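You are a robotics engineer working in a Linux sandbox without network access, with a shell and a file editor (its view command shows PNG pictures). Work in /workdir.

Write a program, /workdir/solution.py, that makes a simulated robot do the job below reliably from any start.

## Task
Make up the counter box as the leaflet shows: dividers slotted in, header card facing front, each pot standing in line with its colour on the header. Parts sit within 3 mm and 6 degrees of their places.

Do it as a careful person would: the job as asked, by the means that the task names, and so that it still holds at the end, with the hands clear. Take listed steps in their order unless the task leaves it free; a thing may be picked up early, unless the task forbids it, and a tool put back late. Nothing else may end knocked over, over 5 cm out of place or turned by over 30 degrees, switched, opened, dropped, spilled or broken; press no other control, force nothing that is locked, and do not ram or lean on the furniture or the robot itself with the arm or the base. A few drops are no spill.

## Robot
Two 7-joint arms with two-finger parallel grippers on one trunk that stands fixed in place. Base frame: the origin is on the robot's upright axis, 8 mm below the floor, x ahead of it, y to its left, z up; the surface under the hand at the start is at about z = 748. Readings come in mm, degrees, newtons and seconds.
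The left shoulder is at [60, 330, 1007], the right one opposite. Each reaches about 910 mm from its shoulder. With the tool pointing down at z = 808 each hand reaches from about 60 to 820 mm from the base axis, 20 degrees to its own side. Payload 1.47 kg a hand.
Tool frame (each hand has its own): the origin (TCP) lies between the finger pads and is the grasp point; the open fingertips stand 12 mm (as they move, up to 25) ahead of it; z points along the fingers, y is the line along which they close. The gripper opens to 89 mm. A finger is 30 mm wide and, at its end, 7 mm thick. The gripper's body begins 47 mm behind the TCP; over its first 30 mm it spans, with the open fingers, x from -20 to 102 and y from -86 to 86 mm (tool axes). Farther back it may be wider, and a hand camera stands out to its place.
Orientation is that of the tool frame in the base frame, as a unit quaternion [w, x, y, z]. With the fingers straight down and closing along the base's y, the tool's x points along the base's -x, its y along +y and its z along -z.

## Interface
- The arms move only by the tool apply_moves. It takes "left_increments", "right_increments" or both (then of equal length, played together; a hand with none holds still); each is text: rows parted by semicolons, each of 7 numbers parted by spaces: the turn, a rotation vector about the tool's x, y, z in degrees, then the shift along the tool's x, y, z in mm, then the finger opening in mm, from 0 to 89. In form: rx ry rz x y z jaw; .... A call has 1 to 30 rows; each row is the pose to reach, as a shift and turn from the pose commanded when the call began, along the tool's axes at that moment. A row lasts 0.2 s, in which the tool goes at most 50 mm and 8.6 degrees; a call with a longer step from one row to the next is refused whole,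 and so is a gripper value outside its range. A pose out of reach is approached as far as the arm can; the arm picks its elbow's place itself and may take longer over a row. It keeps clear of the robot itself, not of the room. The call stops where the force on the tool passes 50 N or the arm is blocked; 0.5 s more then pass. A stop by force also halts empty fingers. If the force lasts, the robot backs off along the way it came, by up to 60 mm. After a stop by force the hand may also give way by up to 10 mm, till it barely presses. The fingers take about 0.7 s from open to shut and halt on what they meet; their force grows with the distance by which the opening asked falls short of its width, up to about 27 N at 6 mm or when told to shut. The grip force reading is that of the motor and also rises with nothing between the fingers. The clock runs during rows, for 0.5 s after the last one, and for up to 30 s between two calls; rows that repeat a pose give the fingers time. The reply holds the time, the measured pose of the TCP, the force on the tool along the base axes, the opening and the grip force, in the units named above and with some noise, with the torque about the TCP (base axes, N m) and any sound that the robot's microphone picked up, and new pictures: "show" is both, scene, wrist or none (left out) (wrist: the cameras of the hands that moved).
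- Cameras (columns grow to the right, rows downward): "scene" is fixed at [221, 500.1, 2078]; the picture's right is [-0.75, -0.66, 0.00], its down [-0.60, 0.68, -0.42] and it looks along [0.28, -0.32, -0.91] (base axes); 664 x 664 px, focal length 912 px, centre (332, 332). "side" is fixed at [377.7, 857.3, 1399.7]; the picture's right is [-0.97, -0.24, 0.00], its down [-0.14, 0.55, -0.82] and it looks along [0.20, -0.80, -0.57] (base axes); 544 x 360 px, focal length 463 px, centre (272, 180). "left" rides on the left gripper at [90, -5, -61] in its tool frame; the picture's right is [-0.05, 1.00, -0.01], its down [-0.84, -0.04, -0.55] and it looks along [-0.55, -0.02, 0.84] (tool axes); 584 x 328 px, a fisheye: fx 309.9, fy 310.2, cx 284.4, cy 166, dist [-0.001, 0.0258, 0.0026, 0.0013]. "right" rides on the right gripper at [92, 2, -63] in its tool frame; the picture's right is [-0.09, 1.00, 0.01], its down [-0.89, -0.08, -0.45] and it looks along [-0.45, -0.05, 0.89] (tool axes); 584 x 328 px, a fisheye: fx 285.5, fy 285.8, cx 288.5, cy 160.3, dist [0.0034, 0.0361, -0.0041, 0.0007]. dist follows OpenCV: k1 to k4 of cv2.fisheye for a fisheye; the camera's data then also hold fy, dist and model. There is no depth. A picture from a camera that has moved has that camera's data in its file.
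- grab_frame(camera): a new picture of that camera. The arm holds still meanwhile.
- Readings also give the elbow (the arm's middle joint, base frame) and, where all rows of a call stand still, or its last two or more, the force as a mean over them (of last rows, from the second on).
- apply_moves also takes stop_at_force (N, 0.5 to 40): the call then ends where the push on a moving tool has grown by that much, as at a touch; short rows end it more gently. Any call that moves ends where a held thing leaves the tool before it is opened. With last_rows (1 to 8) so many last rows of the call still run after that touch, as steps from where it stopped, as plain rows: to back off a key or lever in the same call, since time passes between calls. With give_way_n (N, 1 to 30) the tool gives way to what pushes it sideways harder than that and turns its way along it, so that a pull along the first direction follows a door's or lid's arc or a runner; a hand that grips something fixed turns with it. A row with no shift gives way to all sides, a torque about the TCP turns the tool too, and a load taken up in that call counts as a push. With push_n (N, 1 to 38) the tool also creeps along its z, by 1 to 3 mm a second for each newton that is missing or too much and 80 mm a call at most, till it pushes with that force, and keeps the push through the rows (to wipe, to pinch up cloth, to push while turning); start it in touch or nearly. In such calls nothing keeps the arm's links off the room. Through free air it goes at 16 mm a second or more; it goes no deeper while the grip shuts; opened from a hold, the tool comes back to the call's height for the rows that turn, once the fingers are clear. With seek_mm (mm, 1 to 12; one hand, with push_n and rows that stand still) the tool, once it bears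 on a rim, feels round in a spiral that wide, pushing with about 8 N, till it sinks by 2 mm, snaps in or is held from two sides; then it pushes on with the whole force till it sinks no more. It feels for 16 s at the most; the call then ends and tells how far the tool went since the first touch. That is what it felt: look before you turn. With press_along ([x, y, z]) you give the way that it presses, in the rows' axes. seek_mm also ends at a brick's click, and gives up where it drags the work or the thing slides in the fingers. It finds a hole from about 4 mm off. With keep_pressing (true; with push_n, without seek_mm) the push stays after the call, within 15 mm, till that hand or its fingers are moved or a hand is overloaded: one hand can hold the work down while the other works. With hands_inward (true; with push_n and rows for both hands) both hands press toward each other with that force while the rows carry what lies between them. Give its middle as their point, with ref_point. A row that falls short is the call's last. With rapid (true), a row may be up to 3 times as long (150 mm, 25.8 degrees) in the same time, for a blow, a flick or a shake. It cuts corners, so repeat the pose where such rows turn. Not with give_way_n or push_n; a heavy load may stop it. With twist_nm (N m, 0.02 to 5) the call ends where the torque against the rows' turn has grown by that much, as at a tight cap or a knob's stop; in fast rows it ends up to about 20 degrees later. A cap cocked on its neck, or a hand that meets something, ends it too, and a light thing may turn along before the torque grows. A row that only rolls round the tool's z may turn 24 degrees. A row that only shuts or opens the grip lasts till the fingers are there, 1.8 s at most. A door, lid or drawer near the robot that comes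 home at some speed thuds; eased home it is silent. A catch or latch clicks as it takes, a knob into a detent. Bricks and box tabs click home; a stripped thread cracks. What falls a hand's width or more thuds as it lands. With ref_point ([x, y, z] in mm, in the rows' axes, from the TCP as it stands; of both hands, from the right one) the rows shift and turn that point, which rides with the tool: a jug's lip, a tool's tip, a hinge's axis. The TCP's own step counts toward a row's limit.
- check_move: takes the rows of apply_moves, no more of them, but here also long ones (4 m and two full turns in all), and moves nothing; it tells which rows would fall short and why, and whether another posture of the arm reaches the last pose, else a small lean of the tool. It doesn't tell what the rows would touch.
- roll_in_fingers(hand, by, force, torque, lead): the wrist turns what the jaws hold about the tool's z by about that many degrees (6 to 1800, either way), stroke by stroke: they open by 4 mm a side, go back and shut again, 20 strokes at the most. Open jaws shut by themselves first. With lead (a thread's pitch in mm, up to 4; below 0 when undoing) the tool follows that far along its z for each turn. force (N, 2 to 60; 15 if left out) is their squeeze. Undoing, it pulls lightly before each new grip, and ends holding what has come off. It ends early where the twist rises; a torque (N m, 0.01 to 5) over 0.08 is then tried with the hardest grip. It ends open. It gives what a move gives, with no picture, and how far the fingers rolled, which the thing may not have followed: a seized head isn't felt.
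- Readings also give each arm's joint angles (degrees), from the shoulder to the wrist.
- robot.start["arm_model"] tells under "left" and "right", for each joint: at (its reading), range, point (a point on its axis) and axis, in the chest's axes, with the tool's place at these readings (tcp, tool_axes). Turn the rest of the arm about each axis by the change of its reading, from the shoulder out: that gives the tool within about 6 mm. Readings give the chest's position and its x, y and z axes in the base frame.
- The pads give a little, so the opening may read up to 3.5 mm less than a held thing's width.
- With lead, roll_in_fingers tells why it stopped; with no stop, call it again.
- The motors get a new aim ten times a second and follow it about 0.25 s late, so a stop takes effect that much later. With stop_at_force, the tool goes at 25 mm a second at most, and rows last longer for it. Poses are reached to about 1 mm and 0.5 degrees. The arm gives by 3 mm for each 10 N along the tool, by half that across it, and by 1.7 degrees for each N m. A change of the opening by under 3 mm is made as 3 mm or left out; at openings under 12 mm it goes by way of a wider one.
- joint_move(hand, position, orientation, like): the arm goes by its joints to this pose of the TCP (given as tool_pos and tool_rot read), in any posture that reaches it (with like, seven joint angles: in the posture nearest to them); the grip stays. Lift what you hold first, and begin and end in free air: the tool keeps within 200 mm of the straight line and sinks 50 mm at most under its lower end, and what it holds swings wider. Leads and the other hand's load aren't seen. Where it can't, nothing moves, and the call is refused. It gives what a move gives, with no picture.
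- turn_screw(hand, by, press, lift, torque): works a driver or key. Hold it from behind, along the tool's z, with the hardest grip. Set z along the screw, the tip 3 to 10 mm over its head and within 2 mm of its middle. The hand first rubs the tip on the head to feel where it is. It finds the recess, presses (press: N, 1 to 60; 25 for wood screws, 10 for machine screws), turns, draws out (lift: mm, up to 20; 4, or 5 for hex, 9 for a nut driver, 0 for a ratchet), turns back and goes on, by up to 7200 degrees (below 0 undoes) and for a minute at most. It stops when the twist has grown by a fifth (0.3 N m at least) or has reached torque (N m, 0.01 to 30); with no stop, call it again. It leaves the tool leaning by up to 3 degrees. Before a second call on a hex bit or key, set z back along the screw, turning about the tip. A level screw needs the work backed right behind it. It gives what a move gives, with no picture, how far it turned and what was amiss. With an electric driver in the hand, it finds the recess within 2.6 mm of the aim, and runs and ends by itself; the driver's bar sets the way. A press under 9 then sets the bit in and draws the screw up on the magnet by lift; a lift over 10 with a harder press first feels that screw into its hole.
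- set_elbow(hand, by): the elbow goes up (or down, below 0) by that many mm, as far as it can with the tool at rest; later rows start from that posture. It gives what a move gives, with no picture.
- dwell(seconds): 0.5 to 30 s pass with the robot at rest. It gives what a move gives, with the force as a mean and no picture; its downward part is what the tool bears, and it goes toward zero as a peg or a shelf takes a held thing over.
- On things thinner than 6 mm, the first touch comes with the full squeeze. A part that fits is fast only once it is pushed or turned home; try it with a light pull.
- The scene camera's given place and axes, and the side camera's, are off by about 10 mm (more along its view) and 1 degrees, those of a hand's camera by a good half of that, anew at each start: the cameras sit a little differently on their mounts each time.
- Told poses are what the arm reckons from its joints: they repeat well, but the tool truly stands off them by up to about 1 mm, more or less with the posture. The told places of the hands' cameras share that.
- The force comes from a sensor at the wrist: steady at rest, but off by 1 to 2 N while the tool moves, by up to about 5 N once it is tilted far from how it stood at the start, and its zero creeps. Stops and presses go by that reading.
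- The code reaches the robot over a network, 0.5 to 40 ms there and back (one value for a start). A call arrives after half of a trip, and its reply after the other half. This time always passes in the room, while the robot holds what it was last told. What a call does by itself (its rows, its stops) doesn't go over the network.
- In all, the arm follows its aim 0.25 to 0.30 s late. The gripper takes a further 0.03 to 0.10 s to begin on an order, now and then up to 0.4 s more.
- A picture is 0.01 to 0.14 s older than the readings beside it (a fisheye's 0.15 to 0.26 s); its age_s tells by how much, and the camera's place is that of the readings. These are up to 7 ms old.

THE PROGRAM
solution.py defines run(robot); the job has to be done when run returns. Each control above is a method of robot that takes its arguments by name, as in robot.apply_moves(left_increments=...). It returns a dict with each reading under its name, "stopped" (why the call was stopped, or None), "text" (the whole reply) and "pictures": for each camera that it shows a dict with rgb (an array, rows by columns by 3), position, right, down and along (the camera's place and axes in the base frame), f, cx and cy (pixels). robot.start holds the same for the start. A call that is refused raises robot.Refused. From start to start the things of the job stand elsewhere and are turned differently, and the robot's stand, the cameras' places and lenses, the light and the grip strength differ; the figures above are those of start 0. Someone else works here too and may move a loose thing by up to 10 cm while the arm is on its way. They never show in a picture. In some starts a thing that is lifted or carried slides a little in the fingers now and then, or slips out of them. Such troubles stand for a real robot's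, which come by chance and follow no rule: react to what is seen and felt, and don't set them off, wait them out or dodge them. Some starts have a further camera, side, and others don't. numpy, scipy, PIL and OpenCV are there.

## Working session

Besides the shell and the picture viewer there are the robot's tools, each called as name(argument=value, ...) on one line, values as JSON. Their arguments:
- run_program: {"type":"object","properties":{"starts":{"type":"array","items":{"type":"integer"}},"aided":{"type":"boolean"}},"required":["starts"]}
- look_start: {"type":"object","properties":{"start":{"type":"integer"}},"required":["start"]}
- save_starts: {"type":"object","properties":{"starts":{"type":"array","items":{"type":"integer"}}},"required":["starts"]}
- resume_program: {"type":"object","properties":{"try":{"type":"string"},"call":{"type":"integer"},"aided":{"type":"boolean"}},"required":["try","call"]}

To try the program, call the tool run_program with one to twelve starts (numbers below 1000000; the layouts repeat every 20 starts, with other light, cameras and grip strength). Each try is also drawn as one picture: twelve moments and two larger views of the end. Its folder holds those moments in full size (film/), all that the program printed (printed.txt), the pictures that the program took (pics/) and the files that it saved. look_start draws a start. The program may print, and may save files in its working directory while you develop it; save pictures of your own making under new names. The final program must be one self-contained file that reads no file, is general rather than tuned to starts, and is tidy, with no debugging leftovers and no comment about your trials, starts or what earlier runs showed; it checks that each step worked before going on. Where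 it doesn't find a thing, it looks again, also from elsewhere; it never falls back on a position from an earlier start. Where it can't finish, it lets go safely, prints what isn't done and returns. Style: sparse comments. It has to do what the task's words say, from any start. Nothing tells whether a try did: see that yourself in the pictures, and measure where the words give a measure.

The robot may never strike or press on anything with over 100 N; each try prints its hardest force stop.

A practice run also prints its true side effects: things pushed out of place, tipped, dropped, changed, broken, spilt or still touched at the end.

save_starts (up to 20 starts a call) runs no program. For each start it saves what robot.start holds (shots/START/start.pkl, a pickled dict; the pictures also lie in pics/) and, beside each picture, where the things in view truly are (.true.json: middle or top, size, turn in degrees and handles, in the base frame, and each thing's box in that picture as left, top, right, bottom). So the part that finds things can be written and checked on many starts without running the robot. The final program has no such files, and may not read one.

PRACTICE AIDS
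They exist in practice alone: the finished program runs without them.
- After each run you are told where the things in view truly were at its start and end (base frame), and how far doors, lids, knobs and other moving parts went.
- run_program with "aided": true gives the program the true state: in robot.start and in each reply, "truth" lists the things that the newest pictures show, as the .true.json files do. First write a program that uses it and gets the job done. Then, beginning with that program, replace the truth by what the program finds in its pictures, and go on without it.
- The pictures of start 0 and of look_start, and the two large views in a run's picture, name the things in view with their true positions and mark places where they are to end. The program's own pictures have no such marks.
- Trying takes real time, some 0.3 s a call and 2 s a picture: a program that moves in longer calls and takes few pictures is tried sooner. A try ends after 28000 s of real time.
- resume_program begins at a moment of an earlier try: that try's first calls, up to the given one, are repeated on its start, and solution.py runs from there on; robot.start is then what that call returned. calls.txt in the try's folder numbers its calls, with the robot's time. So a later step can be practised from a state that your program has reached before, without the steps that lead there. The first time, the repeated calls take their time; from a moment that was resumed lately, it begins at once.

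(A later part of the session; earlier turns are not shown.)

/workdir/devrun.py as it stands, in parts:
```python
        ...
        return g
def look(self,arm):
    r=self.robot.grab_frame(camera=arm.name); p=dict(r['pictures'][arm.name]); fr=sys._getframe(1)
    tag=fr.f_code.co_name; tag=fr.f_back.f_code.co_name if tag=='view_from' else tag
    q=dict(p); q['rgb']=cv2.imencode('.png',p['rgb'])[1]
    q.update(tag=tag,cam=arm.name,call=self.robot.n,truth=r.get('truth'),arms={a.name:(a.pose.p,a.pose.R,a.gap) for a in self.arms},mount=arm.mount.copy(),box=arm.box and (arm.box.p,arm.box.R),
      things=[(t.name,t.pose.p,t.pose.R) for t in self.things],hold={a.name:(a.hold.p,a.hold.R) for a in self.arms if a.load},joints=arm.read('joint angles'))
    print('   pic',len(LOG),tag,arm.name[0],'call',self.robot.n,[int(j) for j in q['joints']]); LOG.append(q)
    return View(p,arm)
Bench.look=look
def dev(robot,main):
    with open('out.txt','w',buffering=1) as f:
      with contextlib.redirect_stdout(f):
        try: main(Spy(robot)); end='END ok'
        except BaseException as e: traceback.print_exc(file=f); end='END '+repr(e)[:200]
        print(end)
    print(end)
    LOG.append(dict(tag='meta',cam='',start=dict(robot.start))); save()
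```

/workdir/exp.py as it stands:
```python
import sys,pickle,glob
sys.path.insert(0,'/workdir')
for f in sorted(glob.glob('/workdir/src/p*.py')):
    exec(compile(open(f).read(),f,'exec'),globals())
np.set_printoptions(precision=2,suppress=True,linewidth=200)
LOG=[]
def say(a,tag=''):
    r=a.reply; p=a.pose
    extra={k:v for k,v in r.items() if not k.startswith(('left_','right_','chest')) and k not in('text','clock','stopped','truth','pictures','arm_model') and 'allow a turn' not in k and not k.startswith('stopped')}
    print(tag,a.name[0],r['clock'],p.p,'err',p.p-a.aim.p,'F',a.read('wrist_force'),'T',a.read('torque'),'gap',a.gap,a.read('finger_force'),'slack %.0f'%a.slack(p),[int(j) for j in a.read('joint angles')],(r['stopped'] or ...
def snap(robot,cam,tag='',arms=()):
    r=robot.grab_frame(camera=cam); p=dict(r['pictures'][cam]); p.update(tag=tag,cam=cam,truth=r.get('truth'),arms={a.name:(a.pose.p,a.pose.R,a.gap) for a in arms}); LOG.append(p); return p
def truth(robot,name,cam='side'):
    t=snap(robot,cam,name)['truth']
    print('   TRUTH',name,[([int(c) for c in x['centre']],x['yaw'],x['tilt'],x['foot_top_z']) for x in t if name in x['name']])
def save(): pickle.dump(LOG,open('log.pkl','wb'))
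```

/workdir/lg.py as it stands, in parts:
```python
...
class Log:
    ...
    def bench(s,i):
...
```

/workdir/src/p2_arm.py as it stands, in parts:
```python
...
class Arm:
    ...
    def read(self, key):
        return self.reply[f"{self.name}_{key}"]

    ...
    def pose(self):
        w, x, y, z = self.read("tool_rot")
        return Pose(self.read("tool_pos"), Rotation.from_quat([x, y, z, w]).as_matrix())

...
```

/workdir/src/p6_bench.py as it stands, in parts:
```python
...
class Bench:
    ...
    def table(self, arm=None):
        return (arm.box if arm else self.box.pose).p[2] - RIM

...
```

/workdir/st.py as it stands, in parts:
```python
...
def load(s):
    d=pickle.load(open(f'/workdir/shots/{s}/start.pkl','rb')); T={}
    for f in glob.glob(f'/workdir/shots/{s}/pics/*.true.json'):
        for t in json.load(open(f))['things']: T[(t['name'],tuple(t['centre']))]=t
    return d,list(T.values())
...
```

```bash
cd /workdir; grep -v "pic \|lock " runs/011_start0/out.txt | cut -c1-170 | tail -110
```

```text
      rack short divider 0.94 0.56
      rack long divider 0.98 0.48
   plan long divider left 4.2 off -20.0 lean -15.0 tip 0 0 [12, 16, 16, 14]
      rack long divider 0.99 0.51
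   plan long divider left 4.2 off -20.0 lean -15.0 tip 0 0 [12, 15, 15, 14]
      hover 0.52 [-0.62  0.12  0.  ] -0.1
   shut l t 114.2 F [0.1, 0.1, 0.2] gap 2.9 slack 15 [11, 64, 13, 47, 2, 62, -68] 
   drawn l t 115.8 F [0.1, 0.1, -0.1] gap 2.9 slack 14 [11, 63, 13, 46, 2, 65, -68] 
      measure 0.59 [-0.24  0.   -1.2 ] [-0.    0.24  0.  ]
   inserted 5.1 0.9 l t 132.9 F [0.0, 0.0, 0.4] gap 2.9 slack 134 [5, 36, 18, 98, 5, 42, -77] stopped in row 5 (left hand): the force on the tool changed by as much
      measure 0.48 [ 0.    0.   -0.38] [0. 0. 0.]
   plan short divider right 1.7 off -23.0 lean 20.0 tip 0 0 [131, 133, 133, 133]
      rack short divider 0.97 0.56
   plan short divider right 1.7 off -23.0 lean 20.0 tip 0 0 [132, 134, 134, 133]
      hover 0.52 [0.12 0.13 0.  ] 0.1
   shut r t 155.6 F [0.1, -0.1, 0.4] gap 2.9 slack 134 [27, 38, -10, 98, -1, 25, 22] 
   drawn r t 157.2 F [0.1, -0.1, 0.1] gap 2.9 slack 134 [28, 36, -10, 97, -2, 27, 22] 
      measure 0.49 [ 0.3   0.   -1.12] [-0.   -0.09  0.  ]
   inserted 0.0 0.6 r t 174.7 F [-2.7, -2.0, 7.0] gap 2.9 slack 54 [54, 53, -11, 69, -9, 45, 58] 
      measure 0.64 [ 0.   -0.   -0.88] [0.  1.5 0. ]
   plan short divider right 1.2 off -23.0 lean 15.0 tip 0 0 [122, 125, 125, 124]
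   plan short divider right 1.2 off -23.0 lean 15.0 tip 0 0 [122, 125, 125, 124]
      hover 0.52 [0.   0.38 0.  ] 0.0
   shut r t 185.2 F [-0.1, -0.2, 0.2] gap 2.9 slack 124 [21, 38, -6, 95, -1, 31, 17] 
   drawn r t 186.8 F [-0.1, 0.0, -0.2] gap 2.9 slack 123 [21, 36, -6, 94, -1, 34, 17] 
      measure 0.48 [-0.02 -0.    1.4 ] [-0.   -3.45  0.  ]
   inserted 8.9 5.1 r t 199.9 F [-2.3, 0.2, 1.3] gap 2.9 slack 72 [45, 47, -4, 77, -7, 47, 51] stopped in row 5 (right hand): the force on the tool changed by as muc
      measure 0.5 [-0.4  -0.   -3.61] [-0.    3.58 -0.  ]
   inserted 0.0 -1.2 r t 213.7 F [-1.5, -1.4, 4.6] gap 2.9 slack 81 [46, 46, -5, 80, -9, 43, 54] 
      measure 0.62 [-0. -0. -1.] [-0.    1.07 -0.  ]
   plan short divider right 1.2 off -23.0 lean 15.0 tip 0 0 [131, 134, 134, 133]
   plan short divider right 1.2 off -23.0 lean 15.0 tip 0 0 [131, 134, 134, 133]
      hover 0.56 [-0.38 -0.25  0.  ] 0.0
   shut r t 224.1 F [-0.2, -0.3, 0.2] gap 2.9 slack 134 [15, 37, -3, 98, -2, 30, 14] 
   drawn r t 225.6 F [-0.2, -0.2, -0.3] gap 2.9 slack 133 [15, 34, -3, 97, -2, 33, 14] 
      measure 0.64 [ 0.12 -0.   -0.51] [-0.  0.  0.]
   inserted 5.6 39.4 r t 235.4 F [-0.2, 0.1, 0.5] gap 2.9 slack 118 [42, 34, -3, 93, -12, 41, 52] stopped in row 7 (right hand): the force on the tool changed by as muc
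      measure 0.62 [ 0.47 -0.   -0.05] [-0.   -0.82  0.  ]
   inserted 0.0 -0.1 r t 245.4 F [-2.2, -2.1, 6.2] gap 2.9 slack 119 [42, 39, -3, 93, -13, 37, 53] 
      measure 0.55 [ 0.    0.   -0.88] [-0.    1.18  0.  ]
   plan short divider right 1.2 off -23.0 lean 15.0 tip 0 0 [139, 142, 142, 141]
   plan short divider right 1.2 off -23.0 lean 15.0 tip 0 0 [139, 142, 142, 141]
      hover 0.56 [-0.13  0.25  0.  ] -0.2
   shut r t 255.5 F [-0.1, -0.3, 0.0] gap 2.9 slack 142 [11, 35, -2, 100, -3, 29, 12] 
   drawn r t 257.1 F [-0.3, -0.1, -0.3] gap 2.9 slack 140 [11, 33, -2, 99, -3, 32, 12] 
      measure 0.64 [ 0.05 -0.   -0.97] [-0.    0.18  0.  ]
   inserted 5.8 39.4 r t 266.7 F [-0.8, -0.4, -0.1] gap 2.9 slack 154 [36, 28, -1, 103, -14, 37, 50] stopped in row 7 (right hand): the force on the tool changed by as mu
      measure 0.65 [ 0.59 -0.   -0.7 ] [-0.   -0.18  0.  ]
   inserted 0.0 1.6 r t 278.3 F [-5.8, -1.7, 7.9] gap 2.9 slack 156 [37, 32, -2, 103, -15, 32, 52] 
      measure 0.41 [-0.   -0.    1.75] [-0.   -0.11  0.  ]
  pot right blue pot 0.9 0.17 -4
      hover [ 0.2  -0.37 -0.  ]
      in hand [-0.61  0.06 -1.49] [-0.    0.55  0.  ]
   lowered 1.0 r t 303.9 F [0.1, -0.2, 0.3] gap 37.3 slack 82 [32, 42, 1, 81, -9, 48, 44] stopped in row 6 (right hand): the force on the tool changed by as muc
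      placed [-0.3   0.09  0.  ]
  pot right gold pot 1.8 0.34 -4
      hover [-0.04  0.53 -0.  ]
      in hand: not seen
   lowered -0.3 r t 326.3 F [0.3, 0.1, 0.5] gap 36.7 slack 57 [38, 50, 3, 70, -18, 42, 41] stopped in row 6 (right hand): the force on the tool changed by as muc
      placed [-0.96  1.68  0.  ]
  pot right gold pot 1.4 0.26 26
      hover [ 0.21  0.35 -0.  ]
      in hand [-0.12 -0.35 -1.1 ] [-0.    0.47 -0.  ]
   lowered 1.1 r t 347.4 F [0.1, 0.0, 0.4] gap 36.7 slack 63 [44, 47, 0, 73, -15, 49, 58] stopped in row 6 (right hand): the force on the tool changed by as muc
      placed [-0.78  1.72  0.  ]
  pot right purple pot 1.9 0.17 -4
      hover [ 0.42 -0.08 -0.  ]
      in hand [-2.57  0.18 -1.06] [-0.    0.27  0.  ]
   lowered 0.3 r t 369.8 F [0.0, 0.4, 0.3] gap 37.3 slack 116 [17, 36, 11, 92, -2, 42, -28] stopped in row 6 (right hand): the force on the tool changed by as muc
      placed [-1.43 -0.48  0.  ]
  pot left blue pot 2.4 0.17 -4
      hover [ 1.7   1.39 -0.  ]
      in hand [-0.66 -0.34 -1.7 ] [-0.    0.37 -0.  ]
   lowered 0.9 l t 395.8 F [0.4, -0.3, -0.1] gap 36.7 slack 162 [21, 28, 10, 105, -15, 38, 37] stopped in row 6 (left hand): the force on the tool changed by as much
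      placed [ 0.08 -0.7  -0.  ]
  pot left green pot 1.4 0.17 -4
      hover [ 0.91 -0.61 -0.  ]
      in hand [ 2.05 -0.08 -0.93] [-0.    0.63  0.  ]
   lowered 1.9 l t 417.0 F [0.3, -0.2, 0.1] gap 36.7 slack 127 [3, 35, 21, 95, -7, 43, -38] stopped in row 5 (left hand): the force on the tool changed by as much
      placed [ 1.24 -1.43 -0.  ]
  pot left red pot 1.7 0.17 -4
      hover [ 1.6   1.56 -0.  ]
      in hand [-0.09 -0.16 -0.73] [0.   0.33 0.  ]
   lowered 0.8 l t 439.2 F [0.2, 0.0, 0.1] gap 37.3 slack 147 [-6, 31, 20, 101, -4, 41, -50] stopped in row 6 (left hand): the force on the tool changed by as much
      placed [ 1.3   0.29 -0.  ]
  pot left red pot 2.7 0.26 -4
      hover [ 2.57  1.17 -0.  ]
      in hand [-0.31 -0.28 -1.41] [-0.    0.31 -0.  ]
   lowered 1.7 l t 460.9 F [0.0, -0.2, 0.0] gap 36.7 slack 225 [-2, 19, 15, 121, 8, 28, -45] stopped in row 6 (left hand): the force on the tool changed by as much
      placed [-0.1   0.65 -0.  ]
  pot left purple pot 2.8 0.17 41
      hover [ 0.6   0.42 -0.  ]
      in hand [-0.27  0.21 -1.34] [-0.    0.46  0.  ]
   lowered 0.7 l t 481.5 F [0.4, -0.7, 0.2] gap 37.3 slack 108 [43, 36, -7, 89, -7, 51, 82] stopped in row 6 (left hand): the force on the tool changed by as much
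      placed [0.32 0.21 0.  ]
  pot left green pot 3.2 0.26 -4
      hover [ 1.72  0.27 -0.  ]
      in hand [-0.67 -0.2  -0.45] [0.   0.05 0.  ]
   lowered 1.8 l t 503.8 F [0.2, -0.2, 0.3] gap 36.7 slack 182 [10, 25, 11, 110, 13, 36, -68] stopped in row 5 (left hand): the force on the tool changed by as much
      placed [-1.33  1.13 -0.  ]
   plan header card left 5.6 off 0.0 lean -15.0 tip 18 24 [55, 44, 55, 59]
      rack header card 0.97 0.61
   plan header card left 5.6 off -20.0 lean -15.0 tip 18 24 [59, 48, 60, 63]
      hover 0.53 [-0.25  0.    0.  ] 0.1
   shut l t 523.8 F [-0.2, 0.0, 2.4] gap 3.2 slack 60 [-15, 46, 25, 72, 1, 50, -108] 
   drawn l t 525.4 F [0.5, 0.0, 0.1] gap 2.9 slack 63 [-16, 43, 25, 74, 2, 51, -108] 
      measure 0.7 [ 0.07  0.   -1.38] [-0.    0.05 -0.  ]
   inserted 0.0 1.0 l t 540.4 F [-1.4, 0.6, 6.8] gap 3.2 slack 65 [3, 42, 22, 74, 0, 61, -73] 
      measure 0.66 [ 0.    0.   -1.12] [ 0.   -0.23  0.  ]
END ok
```

View /workdir/runs/011_start0/film.png

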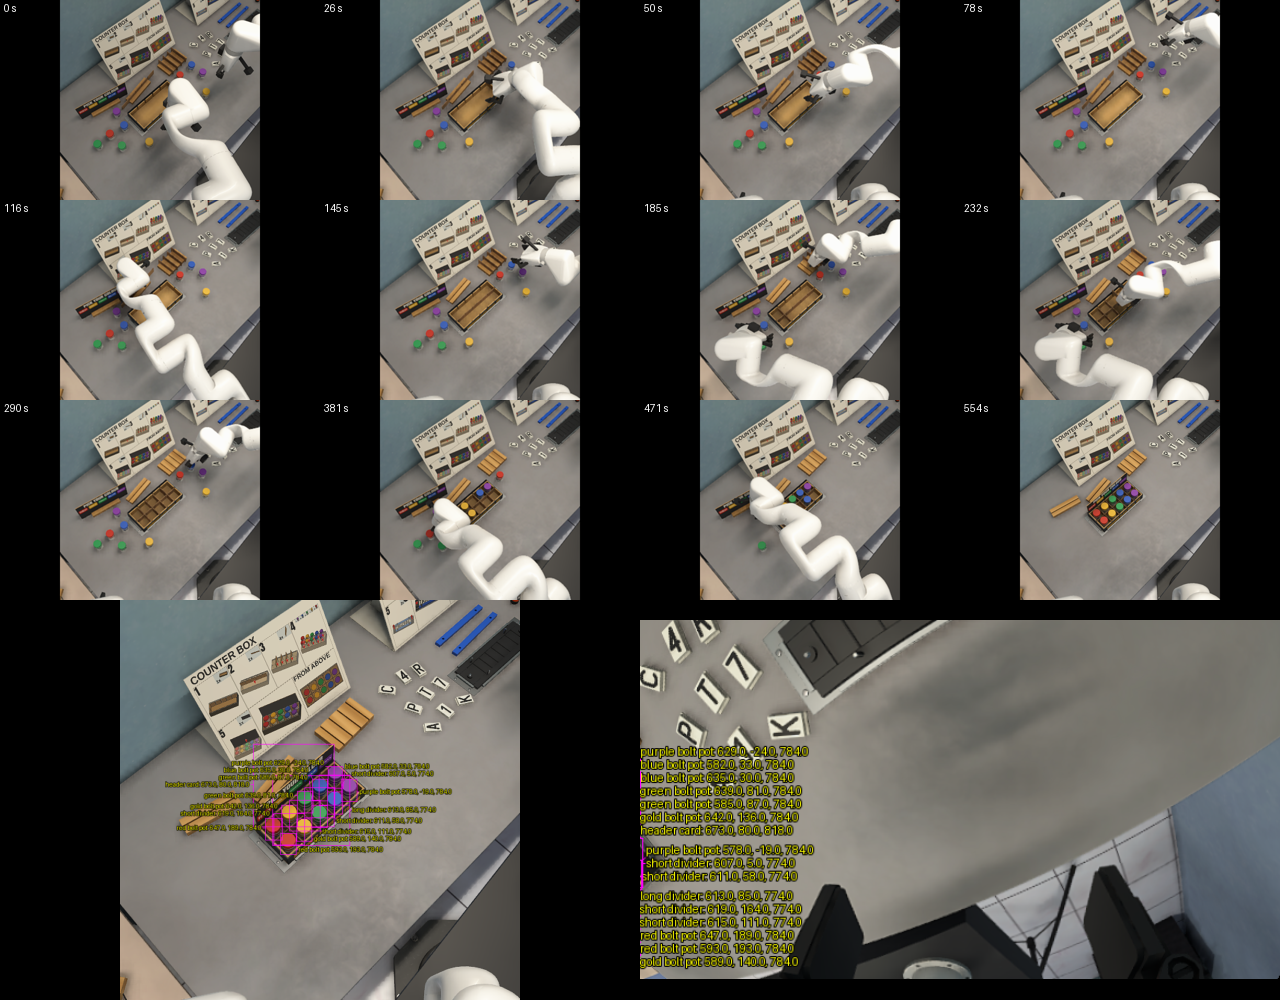

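```bash
cd /workdir; python - <<'E'
from lg import *
L=Log('011')
print(len(L)); 
for t in L.L[-2]['truth'][:4]: print(t)
print([t['name'] for t in L.L[-2]['truth']])
print([ (i,p['tag']) for i,p in enumerate(L.L) if p['tag'] in('measure','slot_in')])
E
ls runs/011_start0/pics | wc -l; du -sh runs; df -h /workdir | tail -1; tail -5 runs/011_start0/calls.txt | cut -c1-200
```

```text
79
{'name': 'long divider', 'centre': [613.0, 85.0, 774.0], 'size': [269.0, 3.0, 38.0], 'yaw': 86.0, 'tilt': 0, 'foot_top_z': [755.0, 793.0]}
{'name': 'short divider', 'centre': [619.0, 164.0, 774.0], 'size': [110.0, 3.0, 38.0], 'yaw': 176.0, 'tilt': 0, 'foot_top_z': [755.0, 793.0]}
{'name': 'short divider', 'centre': [615.0, 111.0, 774.0], 'size': [110.0, 3.0, 38.0], 'yaw': 176.0, 'tilt': 0, 'foot_top_z': [755.0, 793.0]}
{'name': 'short divider', 'centre': [611.0, 58.0, 774.0], 'size': [110.0, 3.0, 38.0], 'yaw': 176.0, 'tilt': 0, 'foot_top_z': [755.0, 793.0]}
['long divider', 'short divider', 'short divider', 'short divider', 'short divider', 'header card', 'red bolt pot', 'red bolt pot', 'gold bolt pot', 'gold bolt pot', 'green bolt pot', 'green bolt pot', 'blue bolt pot', 'blue bolt pot', 'purple bolt pot', 'purple bolt pot']
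[(18, 'slot_in'), (19, 'measure'), (20, 'measure'), (23, 'slot_in'), (24, 'measure'), (25, 'measure'), (27, 'slot_in'), (28, 'measure'), (29, 'slot_in'), (30, 'measure'), (31, 'measure'), (33, 'slot_in'), (34, 'measure'), (35, 'slot_in'), (36, 'measure'), (37, 'measure'), (39, 'slot_in'), (40, 'measure'), (41, 'slot_in'), (42, 'measure'), (43, 'measure'), (76, 'slot_in'), (77, 'measure'), (78, 'measure')]
166
237M	runs
/dev/vda        252G  1.8G   80G   3% /
403 543.8 s grab_frame
404 546.7 s joint_move
405 548.7 s apply_moves
406 552.5 s joint_move
407 553.7 s apply_moves
```

```bash
cd /workdir; python - <<'E'
p='devrun.py'; s=open(p).read()
s=s.replace("    print('   pic',len(LOG),tag,arm.name[0],'call',self.robot.n,[int(j) for j in q['joints']]); LOG.append(q)\n",
"    print('   pic',len(LOG),tag,arm.name[0],'call',self.robot.n,'t',r['clock'],[int(j) for j in q['joints']]); LOG.append(q)\n    if r.get('truth'): watch(self,r['truth'])\n")
s=s.replace("def look(self,arm):",'''SEEN=[]
def watch(b,T):
    """prints true changes: held things against the believed hold, and things that stand somewhere new"""
    for t in T:
        c=np.array(t['centre']); held=False
        for a in b.arms:
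            if a.load and a.load.name.split()[0]==t['name'].split()[0]:
                h=POT_HEIGHT if a.load.blocks is POT else a.load.kind.height
                P=a.pose@a.hold; d=P.inv()(c)-h/2*EZ
                if np.linalg.norm(d)<17:
                    held=True
                    if np.linalg.norm(d)>2.6 or t['tilt']>1: print('   TRUE hold',t['name'],d.round(1),'tilt',t['tilt'])
        if held: continue
        same=[u for u in SEEN if u['name']==t['name']]
        if not any(np.linalg.norm(c-u['centre'])<2.5 and abs(u['tilt']-t['tilt'])<2 for u in same):
            l=b.box.pose.inv()(c)
            if b.arms[1].box and len(same)>=(4 if 'short' in t['name'] else 2 if 'pot' in t['name'] else 1) and (np.any(np.abs(l[:2])>(66,135)) or t['tilt']>2 or t['foot_top_z'][0]>b.table()+10):
                print('   TRUE new',t['name'],c,'yaw',t['yaw'],'tilt',t['tilt'],t['foot_top_z'],'in box',l.round())
            SEEN.append(t)
def score(robot):
    T={}
    for cam in('scene',):
        for t in robot.grab_frame(camera=cam).get('truth') or []: T[t['name'],tuple(t['centre'])]=t
    T=list(T.values()); S=[t for t in T if 'short' in t['name']]; Lg=[t for t in T if 'long' in t['name']]
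    if not Lg: return ''
    from score import judge
    return judge(T)
def look(self,arm):''')
s=s.replace("        print(end)\n    print(end)","        end+=' '+score(robot); print(end)\n    print(end)")
open(p,'w').write(s)
E
cat > score.py <<'E'
import numpy as np,re,sys
def judge(T):
    """errors of the true end state against the layout that the dividers give"""
    S=sorted([np.array(t['centre']) for t in T if 'short' in t['name']],key=lambda c:-c[1]); L=[t for t in T if 'long' in t['name']]
    if len(S)!=4 or not L: return 'incomplete'
    S=np.array(S); o=S.mean(0); ey=(S[0]-S[3])*3+(S[1]-S[2]); ey[2]=0; ey/=np.linalg.norm(ey); ex=np.array([ey[1],-ey[0],0]); R=np.array([ex,ey,[0,0,1]])
    z=np.median([*S[:,2],L[0]['centre'][2]]); o[2]=z
    out={}
    def add(k,t,place,extra=0):
        d=R@(np.array(t['centre'])-o)-place; out.setdefault(k,[]).append((float(np.linalg.norm(d)),t.get('tilt',0)))
    for t in T:
        n=t['name']; l=R@(np.array(t['centre'])-o)
        if 'long' in n: add('long',t,[0,0,0])
        elif 'short' in n: add('short',t,[0,min((-79.5,-26.5,26.5,79.5),key=lambda y:abs(y-l[1])),0])
        elif 'head' in n: add('head',t,[60,0,43.5])
        elif 'pot' in n: add('pot',t,[26.5*np.sign(l[0]),(2-['red','gold','green','blue','purple'].index(n.split()[0]))*53,10])
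    ok=len(out.get('pot',[]))==10 and 'head' in out and all(d<3 and a<6 for v in out.values() for d,a in v)
    return ('GOOD ' if ok else 'BAD ')+' '.join(f"{k} {max(d for d,a in v):.1f}"+(f"/{max(a for d,a in v)}deg" if max(a for d,a in v) else '') for k,v in out.items())+f" pots {len(out.get('pot',[]))}"
if __name__=='__main__':
    for line in sys.stdin:
        T=[dict(name=m[0].strip(),centre=[float(v) for v in m[1].split(',')]) for m in re.findall(r'([a-z ]+) middle \[([^\]]*)\]',line)]
        if T: print(judge(T))
E
python - <<'E'
from lg import *
from score import judge
print(judge(Log('011').L[-2]['truth']))
E
```

```text
GOOD long 0.5 short 0.2 head 0.5 pot 2.6 pots 10
```

run_program(starts=[1,2,3,4], aided=true)

```text
start 1: the program ran to its end; ended at 12 s after 8 calls; force stops 0; side effects: none; picture: runs/012_start1/film.png
truly, at the start (base frame, mm): long divider middle [748.0, 15.0, 764.0], turned 91.0 degrees; short divider middle [736.0, -184.0, 764.0], turned -170.0 degrees; short divider middle [742.0, -219.0, 764.0], turned -170.0 degrees; short divider middle [748.0, -255.0, 764.0], turned -170.0 degrees; short divider middle [755.0, -290.0, 764.0], turned -170.0 degrees; header card middle [822.0, 204.0, 808.0], turned -94.0 degrees; red bolt pot middle [673.0, 315.0, 768.0], turned -84.0 degrees; red bolt pot middle [645.0, -209.0, 768.0], turned -58.0 degrees; gold bolt pot middle [466.0, -109.0, 768.0], turned -26.0 degrees; gold bolt pot middle [603.0, 310.0, 768.0], turned 32.0 degrees; green bolt pot middle [460.0, 97.0, 768.0], turned 8.0 degrees; green bolt pot middle [741.0, 281.0, 768.0], turned -42.0 degrees; blue bolt pot middle [654.0, -304.0, 768.0], turned 103.0 degrees; blue bolt pot middle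 [558.0, 238.0, 768.0], turned 180.0 degrees; purple bolt pot middle [731.0, 205.0, 768.0], turned -174.0 degrees; purple bolt pot middle [542.0, -271.0, 768.0], turned -163.0 degrees
truly, at the end (base frame, mm): long divider middle [748.0, 15.0, 764.0], turned 91.0 degrees; short divider middle [736.0, -184.0, 764.0], turned -170.0 degrees; short divider middle [742.0, -219.0, 764.0], turned -170.0 degrees; short divider middle [748.0, -255.0, 764.0], turned -170.0 degrees; short divider middle [755.0, -290.0, 764.0], turned -170.0 degrees; header card middle [822.0, 204.0, 808.0], turned -94.0 degrees; red bolt pot middle [673.0, 315.0, 768.0], turned -84.0 degrees; red bolt pot middle [645.0, -209.0, 768.0], turned -58.0 degrees; gold bolt pot middle [466.0, -109.0, 768.0], turned -26.0 degrees; gold bolt pot middle [603.0, 310.0, 768.0], turned 32.0 degrees; green bolt pot middle [460.0, 97.0, 768.0], turned 8.0 degrees; green bolt pot middle [741.0, 281.0, 768.0], turned -42.0 degrees; blue bolt pot middle [654.0, -304.0, 768.0], turned 103.0 degrees; blue bolt pot middle [558.0, 238.0, 768.0], turned 180.0 degrees; purple bolt pot middle [731.0, 205.0, 768.0], turned -174.0 degrees; purple bolt pot middle [542.0, -271.0, 768.0], turned -163.0 degrees
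END KeyError('clock') BAD long 252.0 short 25.7 head 430.9/2deg pot 558.5 pots 10

start 2: the program ran to its end; ended at 12 s after 8 calls; force stops 0; side effects: none; picture: runs/012_start2/film.png
truly, at the start (base frame, mm): long divider middle [806.0, 73.0, 772.0], turned 89.0 degrees; short divider middle [762.0, -208.0, 772.0], turned -176.0 degrees; short divider middle [764.0, -244.0, 772.0], turned -176.0 degrees; short divider middle [767.0, -280.0, 772.0], turned -176.0 degrees; short divider middle [770.0, -316.0, 772.0], turned -176.0 degrees; header card middle [916.0, 147.0, 816.0], turned -118.0 degrees; red bolt pot middle [666.0, 276.0, 776.0], turned -100.0 degrees; red bolt pot middle [655.0, -193.0, 776.0], turned -42.0 degrees; gold bolt pot middle [499.0, -145.0, 776.0], turned -91.0 degrees; gold bolt pot middle [513.0, 296.0, 776.0], turned 36.0 degrees; green bolt pot middle [494.0, 163.0, 776.0], turned 27.0 degrees; green bolt pot middle [731.0, 341.0, 776.0], turned -66.0 degrees; blue bolt pot middle [552.0, -187.0, 776.0], turned 99.0 degrees; blue bolt pot middle [598.0, 240.0, 776.0], turned 155.0 degrees; purple bolt pot middle [745.0, 211.0, 776.0], turned -60.0 degrees; purple bolt pot middle [467.0, -224.0, 776.0], turned -86.0 degrees
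truly, at the end (base frame, mm): long divider middle [806.0, 73.0, 772.0], turned 89.0 degrees; short divider middle [762.0, -208.0, 772.0], turned -176.0 degrees; short divider middle [764.0, -244.0, 772.0], turned -176.0 degrees; short divider middle [767.0, -280.0, 772.0], turned -176.0 degrees; short divider middle [770.0, -316.0, 772.0], turned -176.0 degrees; header card middle [916.0, 147.0, 816.0], turned -118.0 degrees; red bolt pot middle [666.0, 276.0, 776.0], turned -100.0 degrees; red bolt pot middle [655.0, -193.0, 776.0], turned -42.0 degrees; gold bolt pot middle [499.0, -145.0, 776.0], turned -91.0 degrees; gold bolt pot middle [513.0, 296.0, 776.0], turned 36.0 degrees; green bolt pot middle [494.0, 163.0, 776.0], turned 27.0 degrees; green bolt pot middle [731.0, 341.0, 776.0], turned -66.0 degrees; blue bolt pot middle [552.0, -187.0, 776.0], turned 99.0 degrees; blue bolt pot middle [598.0, 240.0, 776.0], turned 155.0 degrees; purple bolt pot middle [745.0, 211.0, 776.0], turned -60.0 degrees; purple bolt pot middle [467.0, -224.0, 776.0], turned -86.0 degrees
END KeyError('clock') BAD long 337.4 short 25.4 head 414.5/2deg pot 604.2 pots 10

start 3: the program ran to its end; ended at 12 s after 8 calls; force stops 0; side effects: none; picture: runs/012_start3/film.png
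truly, at the start (base frame, mm): long divider middle [754.0, -6.0, 770.0], turned 79.0 degrees; short divider middle [735.0, -224.0, 770.0], turned -175.0 degrees; short divider middle [737.0, -259.0, 770.0], turned -175.0 degrees; short divider middle [740.0, -295.0, 770.0], turned -175.0 degrees; short divider middle [743.0, -331.0, 770.0], turned -175.0 degrees; header card middle [839.0, 210.0, 813.0], turned -99.0 degrees; red bolt pot middle [689.0, 271.0, 774.0], turned -88.0 degrees; red bolt pot middle [636.0, -206.0, 774.0], turned -42.0 degrees; gold bolt pot middle [511.0, -91.0, 774.0], turned -30.0 degrees; gold bolt pot middle [520.0, 258.0, 774.0], turned 4.0 degrees; green bolt pot middle [586.0, 233.0, 774.0], turned 38.0 degrees; green bolt pot middle [758.0, 299.0, 774.0], turned 102.0 degrees; blue bolt pot middle [633.0, -315.0, 774.0], turned 147.0 degrees; blue bolt pot middle [678.0, 202.0, 774.0], turned 166.0 degrees; purple bolt pot middle [750.0, 218.0, 774.0], turned 132.0 degrees; purple bolt pot middle [518.0, -190.0, 774.0], turned -91.0 degrees
truly, at the end (base frame, mm): long divider middle [754.0, -6.0, 770.0], turned 79.0 degrees; short divider middle [735.0, -224.0, 770.0], turned -175.0 degrees; short divider middle [737.0, -259.0, 770.0], turned -175.0 degrees; short divider middle [740.0, -295.0, 770.0], turned -175.0 degrees; short divider middle [743.0, -331.0, 770.0], turned -175.0 degrees; header card middle [839.0, 210.0, 813.0], turned -99.0 degrees; red bolt pot middle [689.0, 271.0, 774.0], turned -88.0 degrees; red bolt pot middle [636.0, -206.0, 774.0], turned -42.0 degrees; gold bolt pot middle [511.0, -91.0, 774.0], turned -30.0 degrees; gold bolt pot middle [520.0, 258.0, 774.0], turned 4.0 degrees; green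 bolt pot middle [586.0, 233.0, 774.0], turned 38.0 degrees; green bolt pot middle [758.0, 299.0, 774.0], turned 102.0 degrees; blue bolt pot middle [633.0, -315.0, 774.0], turned 147.0 degrees; blue bolt pot middle [678.0, 202.0, 774.0], turned 166.0 degrees; purple bolt pot middle [750.0, 218.0, 774.0], turned 132.0 degrees; purple bolt pot middle [518.0, -190.0, 774.0], turned -91.0 degrees
END KeyError('clock') BAD long 271.7 short 26.1 head 484.4/2deg pot 599.4 pots 10

start 4: the program ran to its end; ended at 11 s after 8 calls; force stops 0; side effects: none; picture: runs/012_start4/film.png
truly, at the start (base frame, mm): long divider middle [737.0, -149.0, 762.0], turned 75.0 degrees; short divider middle [742.0, -341.0, 762.0], turned 166.0 degrees; short divider middle [733.0, -375.0, 762.0], turned 166.0 degrees; short divider middle [724.0, -410.0, 762.0], turned 166.0 degrees; short divider middle [715.0, -445.0, 762.0], turned 166.0 degrees; header card middle [860.0, 37.0, 806.0], turned -70.0 degrees; red bolt pot middle [663.0, 178.0, 766.0], turned -92.0 degrees; red bolt pot middle [631.0, -318.0, 766.0], turned -76.0 degrees; gold bolt pot middle [425.0, -259.0, 766.0], turned -33.0 degrees; gold bolt pot middle [592.0, 200.0, 766.0], turned 47.0 degrees; green bolt pot middle [464.0, 73.0, 766.0], turned 135.0 degrees; green bolt pot middle [738.0, 197.0, 766.0], turned 88.0 degrees; blue bolt pot middle [622.0, -385.0, 766.0], turned 134.0 degrees; blue bolt pot middle [578.0, 120.0, 766.0], turned 139.0 degrees; purple bolt pot middle [752.0, 62.0, 766.0], turned -167.0 degrees; purple bolt pot middle [516.0, -384.0, 766.0], turned -113.0 degrees
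truly, at the end (base frame, mm): long divider middle [737.0, -149.0, 762.0], turned 75.0 degrees; short divider middle [742.0, -341.0, 762.0], turned 166.0 degrees; short divider middle [733.0, -375.0, 762.0], turned 166.0 degrees; short divider middle [724.0, -410.0, 762.0], turned 166.0 degrees; short divider middle [715.0, -445.0, 762.0], turned 166.0 degrees; header card middle [860.0, 37.0, 806.0], turned -70.0 degrees; red bolt pot middle [663.0, 178.0, 766.0], turned -92.0 degrees; red bolt pot middle [631.0, -318.0, 766.0], turned -76.0 degrees; gold bolt pot middle [425.0, -259.0, 766.0], turned -33.0 degrees; gold bolt pot middle [592.0, 200.0, 766.0], turned 47.0 degrees; green bolt pot middle [464.0, 73.0, 766.0], turned 135.0 degrees; green bolt pot middle [738.0, 197.0, 766.0], turned 88.0 degrees; blue bolt pot middle [622.0, -385.0, 766.0], turned 134.0 degrees; blue bolt pot middle [578.0, 120.0, 766.0], turned 139.0 degrees; purple bolt pot middle [752.0, 62.0, 766.0], turned -167.0 degrees; purple bolt pot middle [516.0, -384.0, 766.0], turned -113.0 degrees
END KeyError('clock') BAD long 243.9 short 26.0 head 450.8/2deg pot 584.2 pots 10
```

```bash
cd /workdir; sed -i "s/'t',r\['clock'\],\[int(j) for j in q/'t',arm.reply['clock'],[int(j) for j in q/" devrun.py; grep -n "pic'" devrun.py | cut -c1-200; python - <<'E'
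from lg import *
import devrun
L=Log('011'); b,v=L.bench(30)
for a in b.arms:
    if a.hold: a.load=[t for t in b.things if t.kind is SHORT][1]
devrun.watch(b,L.L[0]['truth']); devrun.watch(b,v.truth)
E
rm -rf runs/012_*
```

```text
53:    print('   pic',len(LOG),tag,arm.name[0],'call',self.robot.n,'t',arm.reply['clock'],[int(j) for j in q['joints']]); LOG.append(q)
   TRUE hold short divider [ 0.8  0.9 -1.7] tilt 3
```

run_program(starts=[1,2,3,4], aided=true)

```text
start 1: the program ran to its end; ended at 439 s after 344 calls; force stops 0; side effects: none; picture: runs/013_start1/film.png
truly, at the start (base frame, mm): long divider middle [748.0, 15.0, 764.0], turned 91.0 degrees; short divider middle [736.0, -184.0, 764.0], turned -170.0 degrees; short divider middle [742.0, -219.0, 764.0], turned -170.0 degrees; short divider middle [748.0, -255.0, 764.0], turned -170.0 degrees; short divider middle [755.0, -290.0, 764.0], turned -170.0 degrees; header card middle [822.0, 204.0, 808.0], turned -94.0 degrees; red bolt pot middle [673.0, 315.0, 768.0], turned -84.0 degrees; red bolt pot middle [645.0, -209.0, 768.0], turned -58.0 degrees; gold bolt pot middle [466.0, -109.0, 768.0], turned -26.0 degrees; gold bolt pot middle [603.0, 310.0, 768.0], turned 32.0 degrees; green bolt pot middle [460.0, 97.0, 768.0], turned 8.0 degrees; green bolt pot middle [741.0, 281.0, 768.0], turned -42.0 degrees; blue bolt pot middle [654.0, -304.0, 768.0], turned 103.0 degrees; blue bolt pot middle [558.0, 238.0, 768.0], turned 180.0 degrees; purple bolt pot middle [731.0, 205.0, 768.0], turned -174.0 degrees; purple bolt pot middle [542.0, -271.0, 768.0], turned -163.0 degrees
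truly, at the end (base frame, mm): long divider middle [625.0, 3.0, 765.0], turned 88.0 degrees; short divider middle [628.0, 82.0, 765.0], turned 178.0 degrees; short divider middle [626.0, 29.0, 765.0], turned 178.0 degrees; short divider middle [625.0, -24.0, 765.0], turned 178.0 degrees; short divider middle [623.0, -77.0, 765.0], turned 178.0 degrees; header card middle [822.0, 204.0, 808.0], turned -94.0 degrees; red bolt pot middle [673.0, 315.0, 768.0], turned -84.0 degrees; red bolt pot middle [656.0, 109.0, 775.0], turned 3.0 degrees; gold bolt pot middle [654.0, 55.0, 775.0], turned -27.0 degrees; gold bolt pot middle [604.0, 113.0, 794.0], turned -33.0 degrees; green bolt pot middle [652.0, 3.0, 775.0], turned 68.0 degrees; green bolt pot middle [741.0, 281.0, 768.0], turned -42.0 degrees; blue bolt pot middle [650.0, -51.0, 775.0], turned 102.0 degrees; blue bolt pot middle [597.0, -48.0, 775.0], turned 150.0 degrees; purple bolt pot middle [731.0, 205.0, 768.0], turned -174.0 degrees; purple bolt pot middle [648.0, -103.0, 775.0], turned -103.0 degrees
END Trouble('the left arm was stopped on its way: stopped in row 7 (left hand): the held thing left the tool; the commanded pose is now the measured one') BAD long 0.7 short 0.3 head 244.9/2deg pot 320.1/127deg pots 10

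start 2: the program ran to its end; ended at 384 s after 300 calls; force stops 0; side effects: none; picture: runs/013_start2/film.png
truly, at the start (base frame, mm): long divider middle [806.0, 73.0, 772.0], turned 89.0 degrees; short divider middle [762.0, -208.0, 772.0], turned -176.0 degrees; short divider middle [764.0, -244.0, 772.0], turned -176.0 degrees; short divider middle [767.0, -280.0, 772.0], turned -176.0 degrees; short divider middle [770.0, -316.0, 772.0], turned -176.0 degrees; header card middle [916.0, 147.0, 816.0], turned -118.0 degrees; red bolt pot middle [666.0, 276.0, 776.0], turned -100.0 degrees; red bolt pot middle [655.0, -193.0, 776.0], turned -42.0 degrees; gold bolt pot middle [499.0, -145.0, 776.0], turned -91.0 degrees; gold bolt pot middle [513.0, 296.0, 776.0], turned 36.0 degrees; green bolt pot middle [494.0, 163.0, 776.0], turned 27.0 degrees; green bolt pot middle [731.0, 341.0, 776.0], turned -66.0 degrees; blue bolt pot middle [552.0, -187.0, 776.0], turned 99.0 degrees; blue bolt pot middle [598.0, 240.0, 776.0], turned 155.0 degrees; purple bolt pot middle [745.0, 211.0, 776.0], turned -60.0 degrees; purple bolt pot middle [467.0, -224.0, 776.0], turned -86.0 degrees
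truly, at the end (base frame, mm): long divider middle [645.0, 9.0, 773.0], turned 89.0 degrees; short divider middle [646.0, 89.0, 773.0], turned 179.0 degrees; short divider middle [646.0, 36.0, 773.0], turned 179.0 degrees; short divider middle [645.0, -17.0, 773.0], turned 179.0 degrees; short divider middle [644.0, -70.0, 773.0], turned 179.0 degrees; header card middle [916.0, 147.0, 816.0], turned -118.0 degrees; red bolt pot middle [666.0, 276.0, 776.0], turned -100.0 degrees; red bolt pot middle [668.0, -230.0, 766.0], turned 67.0 degrees; gold bolt pot middle [672.0, 62.0, 783.0], turned -31.0 degrees; gold bolt pot middle [513.0, 296.0, 776.0], turned 36.0 degrees; green bolt pot middle [671.0, 9.0, 783.0], turned 87.0 degrees; green bolt pot middle [731.0, 341.0, 776.0], turned -66.0 degrees; blue bolt pot middle [670.0, -43.0, 783.0], turned 99.0 degrees; blue bolt pot middle [598.0, 240.0, 776.0], turned 155.0 degrees; purple bolt pot middle [745.0, 211.0, 776.0], turned -60.0 degrees; purple bolt pot middle [670.0, -96.0, 783.0], turned -25.0 degrees
END Trouble('the right arm was stopped on its way: stopped in row 4 (right hand): the held thing left the tool; the commanded pose is now the measured one') BAD long 0.6 short 0.4 head 252.1/2deg pot 345.6/89deg pots 10

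start 3: the program ran to its end; ended at 479 s after 376 calls; force stops 0; side effects: none; picture: runs/013_start3/film.png
truly, at the start (base frame, mm): long divider middle [754.0, -6.0, 770.0], turned 79.0 degrees; short divider middle [735.0, -224.0, 770.0], turned -175.0 degrees; short divider middle [737.0, -259.0, 770.0], turned -175.0 degrees; short divider middle [740.0, -295.0, 770.0], turned -175.0 degrees; short divider middle [743.0, -331.0, 770.0], turned -175.0 degrees; header card middle [839.0, 210.0, 813.0], turned -99.0 degrees; red bolt pot middle [689.0, 271.0, 774.0], turned -88.0 degrees; red bolt pot middle [636.0, -206.0, 774.0], turned -42.0 degrees; gold bolt pot middle [511.0, -91.0, 774.0], turned -30.0 degrees; gold bolt pot middle [520.0, 258.0, 774.0], turned 4.0 degrees; green bolt pot middle [586.0, 233.0, 774.0], turned 38.0 degrees; green bolt pot middle [758.0, 299.0, 774.0], turned 102.0 degrees; blue bolt pot middle [633.0, -315.0, 774.0], turned 147.0 degrees; blue bolt pot middle [678.0, 202.0, 774.0], turned 166.0 degrees; purple bolt pot middle [750.0, 218.0, 774.0], turned 132.0 degrees; purple bolt pot middle [518.0, -190.0, 774.0], turned -91.0 degrees
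truly, at the end (base frame, mm): long divider middle [638.0, -8.0, 771.0], turned 86.0 degrees; short divider middle [644.0, 72.0, 771.0], turned 176.0 degrees; short divider middle [640.0, 18.0, 771.0], turned 176.0 degrees; short divider middle [636.0, -35.0, 771.0], turned 176.0 degrees; short divider middle [632.0, -87.0, 771.0], turned 176.0 degrees; header card middle [839.0, 210.0, 813.0], turned -99.0 degrees; red bolt pot middle [619.0, 101.0, 781.0], turned -132.0 degrees; red bolt pot middle [673.0, 98.0, 781.0], turned 18.0 degrees; gold bolt pot middle [668.0, 43.0, 781.0], turned 0.0 degrees; gold bolt pot middle [616.0, 48.0, 781.0], turned -56.0 degrees; green bolt pot middle [665.0, -10.0, 781.0], turned -22.0 degrees; green bolt pot middle [612.0, -6.0, 781.0], turned 27.0 degrees; blue bolt pot middle [660.0, -63.0, 781.0], turned 147.0 degrees; blue bolt pot middle [608.0, -58.0, 781.0], turned 166.0 degrees; purple bolt pot middle [603.0, -116.0, 799.0], turned 164.0 degrees; purple bolt pot middle [656.0, -117.0, 781.0], turned -29.0 degrees
END Trouble('the left arm was stopped on its way: stopped in row 13 (left hand): the held thing left the tool; the commanded pose is now the measured one') BAD long 0.0 short 0.7/1deg head 263.5/2deg pot 18.5/49deg pots 10

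start 4: the program ran to its end; ended at 407 s after 325 calls; force stops 0; side effects: none; picture: runs/013_start4/film.png
truly, at the start (base frame, mm): long divider middle [737.0, -149.0, 762.0], turned 75.0 degrees; short divider middle [742.0, -341.0, 762.0], turned 166.0 degrees; short divider middle [733.0, -375.0, 762.0], turned 166.0 degrees; short divider middle [724.0, -410.0, 762.0], turned 166.0 degrees; short divider middle [715.0, -445.0, 762.0], turned 166.0 degrees; header card middle [860.0, 37.0, 806.0], turned -70.0 degrees; red bolt pot middle [663.0, 178.0, 766.0], turned -92.0 degrees; red bolt pot middle [631.0, -318.0, 766.0], turned -76.0 degrees; gold bolt pot middle [425.0, -259.0, 766.0], turned -33.0 degrees; gold bolt pot middle [592.0, 200.0, 766.0], turned 47.0 degrees; green bolt pot middle [464.0, 73.0, 766.0], turned 135.0 degrees; green bolt pot middle [738.0, 197.0, 766.0], turned 88.0 degrees; blue bolt pot middle [622.0, -385.0, 766.0], turned 134.0 degrees; blue bolt pot middle [578.0, 120.0, 766.0], turned 139.0 degrees; purple bolt pot middle [752.0, 62.0, 766.0], turned -167.0 degrees; purple bolt pot middle [516.0, -384.0, 766.0], turned -113.0 degrees
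truly, at the end (base frame, mm): long divider middle [615.0, -101.0, 763.0], turned 86.0 degrees; short divider middle [620.0, -22.0, 763.0], turned 177.0 degrees; short divider middle [617.0, -75.0, 763.0], turned 176.0 degrees; short divider middle [614.0, -128.0, 763.0], turned 177.0 degrees; short divider middle [610.0, -181.0, 763.0], turned 176.0 degrees; header card middle [860.0, 37.0, 806.0], turned -70.0 degrees; red bolt pot middle [663.0, 178.0, 766.0], turned -92.0 degrees; red bolt pot middle [561.0, -291.0, 766.0], turned -74.0 degrees; gold bolt pot middle [645.0, -50.0, 773.0], turned -33.0 degrees; gold bolt pot middle [592.0, 200.0, 766.0], turned 47.0 degrees; green bolt pot middle [642.0, -103.0, 773.0], turned -165.0 degrees; green bolt pot middle [738.0, 197.0, 766.0], turned 88.0 degrees; blue bolt pot middle [586.0, -153.0, 773.0], turned 104.0 degrees; blue bolt pot middle [638.0, -156.0, 773.0], turned 140.0 degrees; purple bolt pot middle [752.0, 62.0, 766.0], turned -167.0 degrees; purple bolt pot middle [516.0, -384.0, 766.0], turned -113.0 degrees
END Trouble('the red pot is not where it was') BAD long 0.6 short 0.4 head 233.2/2deg pot 315.3 pots 10
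```

```bash
cd /workdir; for s in 1 2 3 4; do echo == $s; grep "TRUE\|##\|inserted\|tight\|refus\|not seen" runs/013_start$s/out.txt | cut -c1-130 | sed 's/ gap .*//'; done
```

```text
== 1
   inserted 5.3 1.2 l t 123.7 F [-0.1, 0.1, 0.4]
   inserted 0.0 0.5 r t 164.2 F [-2.4, -2.0, 5.8]
   inserted 5.6 1.6 r t 189.3 F [-0.5, -0.1, 0.7]
   TRUE hold short divider [ 2.2 -0.8  2.7] tilt 0
   TRUE hold short divider [ 2.2 -0.8  2.7] tilt 0
   inserted 4.7 38.4 r t 210.3 F [-1.2, 0.2, 0.6]
   TRUE hold short divider [ 2.1 -0.3  2. ] tilt 0
   TRUE hold short divider [ 2.1 -0.3  2. ] tilt 0
   inserted 3.4 37.2 r t 220.0 F [-1.1, -0.1, 1.1]
   TRUE hold short divider [ 1.7 -0.2  2.9] tilt 0
   TRUE hold short divider [ 1.7 -0.2  2.9] tilt 0
   inserted 3.6 37.4 r t 229.9 F [-0.4, 0.2, 0.1]
   TRUE hold short divider [ 1.5 -0.1  2.5] tilt 1
   TRUE hold short divider [ 1.5 -0.1  2.5] tilt 1
   inserted 3.5 37.4 r t 239.7 F [-0.1, 0.7, 0.0]
   inserted 3.7 37.8 r t 249.7 F [-0.1, 0.6, 0.1]
   TRUE hold short divider [ 1.4 -0.6  1. ] tilt 2
   TRUE hold short divider [ 1.4 -0.6  1. ] tilt 2
   inserted 0.0 -0.6 r t 262.5 F [-2.4, -1.2, 4.6]
   inserted 5.3 1.1 r t 286.9 F [-0.6, -0.2, 0.7]
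   ## call 343 apply_moves 438.8 stopped in row 7 (left hand): the held thing left the tool; the commanded pose is now the measure
== 2
   TRUE hold long divider [ 1.2 -0.3  2.5] tilt 6
   TRUE hold long divider [ 1.2 -0.3  2.5] tilt 6
   inserted 4.0 -0.2 r t 124.0 F [0.0, -0.1, 0.8]
   inserted 0.0 0.8 r t 160.9 F [-1.6, -2.1, 6.8]
   inserted 0.0 0.2 r t 185.7 F [-2.6, -2.0, 6.5]
   inserted 0.0 -0.3 r t 210.0 F [-2.3, -0.8, 5.8]
   inserted 6.1 39.9 r t 231.3 F [-1.1, -0.5, 1.9]
   inserted 5.1 38.8 r t 240.8 F [-0.6, 0.1, 0.1]
   inserted 5.5 39.1 r t 250.3 F [0.2, 0.0, 0.6]
   inserted 5.0 38.8 r t 260.0 F [0.2, 0.5, 0.5]
   inserted 6.0 39.7 r t 269.4 F [-1.1, 0.1, 1.2]
   inserted 0.0 0.6 r t 282.5 F [-1.9, -1.0, 6.9]
   ## call 299 apply_moves 384.4 stopped in row 4 (right hand): the held thing left the tool; the commanded pose is now the measur
== 3
   TRUE hold long divider [-9.1 -0.2 -1.4] tilt 0
   TRUE hold long divider [-9.1 -0.2 -1.4] tilt 0
   inserted 0.0 0.4 r t 116.1 F [-2.5, -1.1, 6.9]
   inserted 0.0 0.3 r t 152.8 F [-2.8, -1.7, 4.7]
   inserted 4.5 0.5 r t 177.8 F [-0.3, 0.2, -0.8]
   inserted 6.4 40.4 r t 198.6 F [-1.3, -0.2, -0.7]
   inserted 7.0 40.9 r t 207.9 F [-0.9, 0.2, -0.6]
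   inserted 6.5 40.2 r t 215.8 F [-0.6, -0.2, -0.2]
   inserted 6.3 40.1 r t 225.1 F [-1.0, -0.2, -0.7]
   inserted 8.3 42.3 r t 234.4 F [-0.7, 0.1, 0.3]
   inserted 0.0 0.7 r t 245.5 F [-2.0, -0.9, 4.7]
   inserted 0.0 -0.1 r t 269.2 F [-2.9, -1.2, 5.2]
   TRUE hold gold bolt pot [-0.8  0.1 -2.5] tilt 0
   TRUE hold gold bolt pot [ 0.  -0.  -2.9] tilt 2
   ## call 375 apply_moves 478.5 stopped in row 13 (left hand): the held thing left the tool; the commanded pose is now the measur
== 4
   inserted 0.0 -0.1 r t 121.5 F [-3.2, -0.8, 5.5]
   inserted 0.0 0.0 r t 163.8 F [-3.8, -1.2, 6.8]
   TRUE new red bolt pot [ 561. -291.  766.] yaw -74.0 tilt 0 [737.0, 795.0] in box [ -43. -193.  -19.]
   inserted 4.9 0.8 r t 186.9 F [-0.5, 0.1, 1.3]
   inserted 6.1 39.8 r t 208.2 F [-1.6, -0.2, 1.2]
   inserted 6.6 40.5 r t 217.7 F [-1.7, 0.1, 0.6]
   inserted 6.5 40.2 r t 226.3 F [-1.0, 0.2, 0.5]
   inserted 6.4 40.3 r t 235.8 F [-0.4, 0.2, 0.2]
   inserted 5.1 1.0 r t 249.2 F [-0.4, 0.1, 0.9]
   TRUE hold short divider [-2.5  0.7  1.2] tilt 0
   TRUE hold short divider [-2.5  0.7  1.2] tilt 0
   inserted 6.8 40.5 r t 269.8 F [-0.3, 0.5, 0.0]
   TRUE hold short divider [-2.8  0.4  1.3] tilt 0
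   TRUE hold short divider [-2.8  0.4  1.3] tilt 0
   inserted 6.3 40.2 r t 279.3 F [-0.6, 0.1, 0.5]
   inserted 4.4 38.1 r t 288.8 F [-1.0, 0.3, 0.7]
   TRUE hold short divider [-2.6  0.8  1.9] tilt 1
   TRUE hold short divider [-2.6  0.8  1.9] tilt 1
   inserted 5.0 38.6 r t 298.3 F [-0.3, 0.0, 0.4]
   TRUE hold short divider [-2.5  0.1  2.5] tilt 2
   TRUE hold short divider [-2.5  0.1  2.5] tilt 2
   inserted 0.0 0.1 r t 311.1 F [-0.7, 0.2, 6.7]
```

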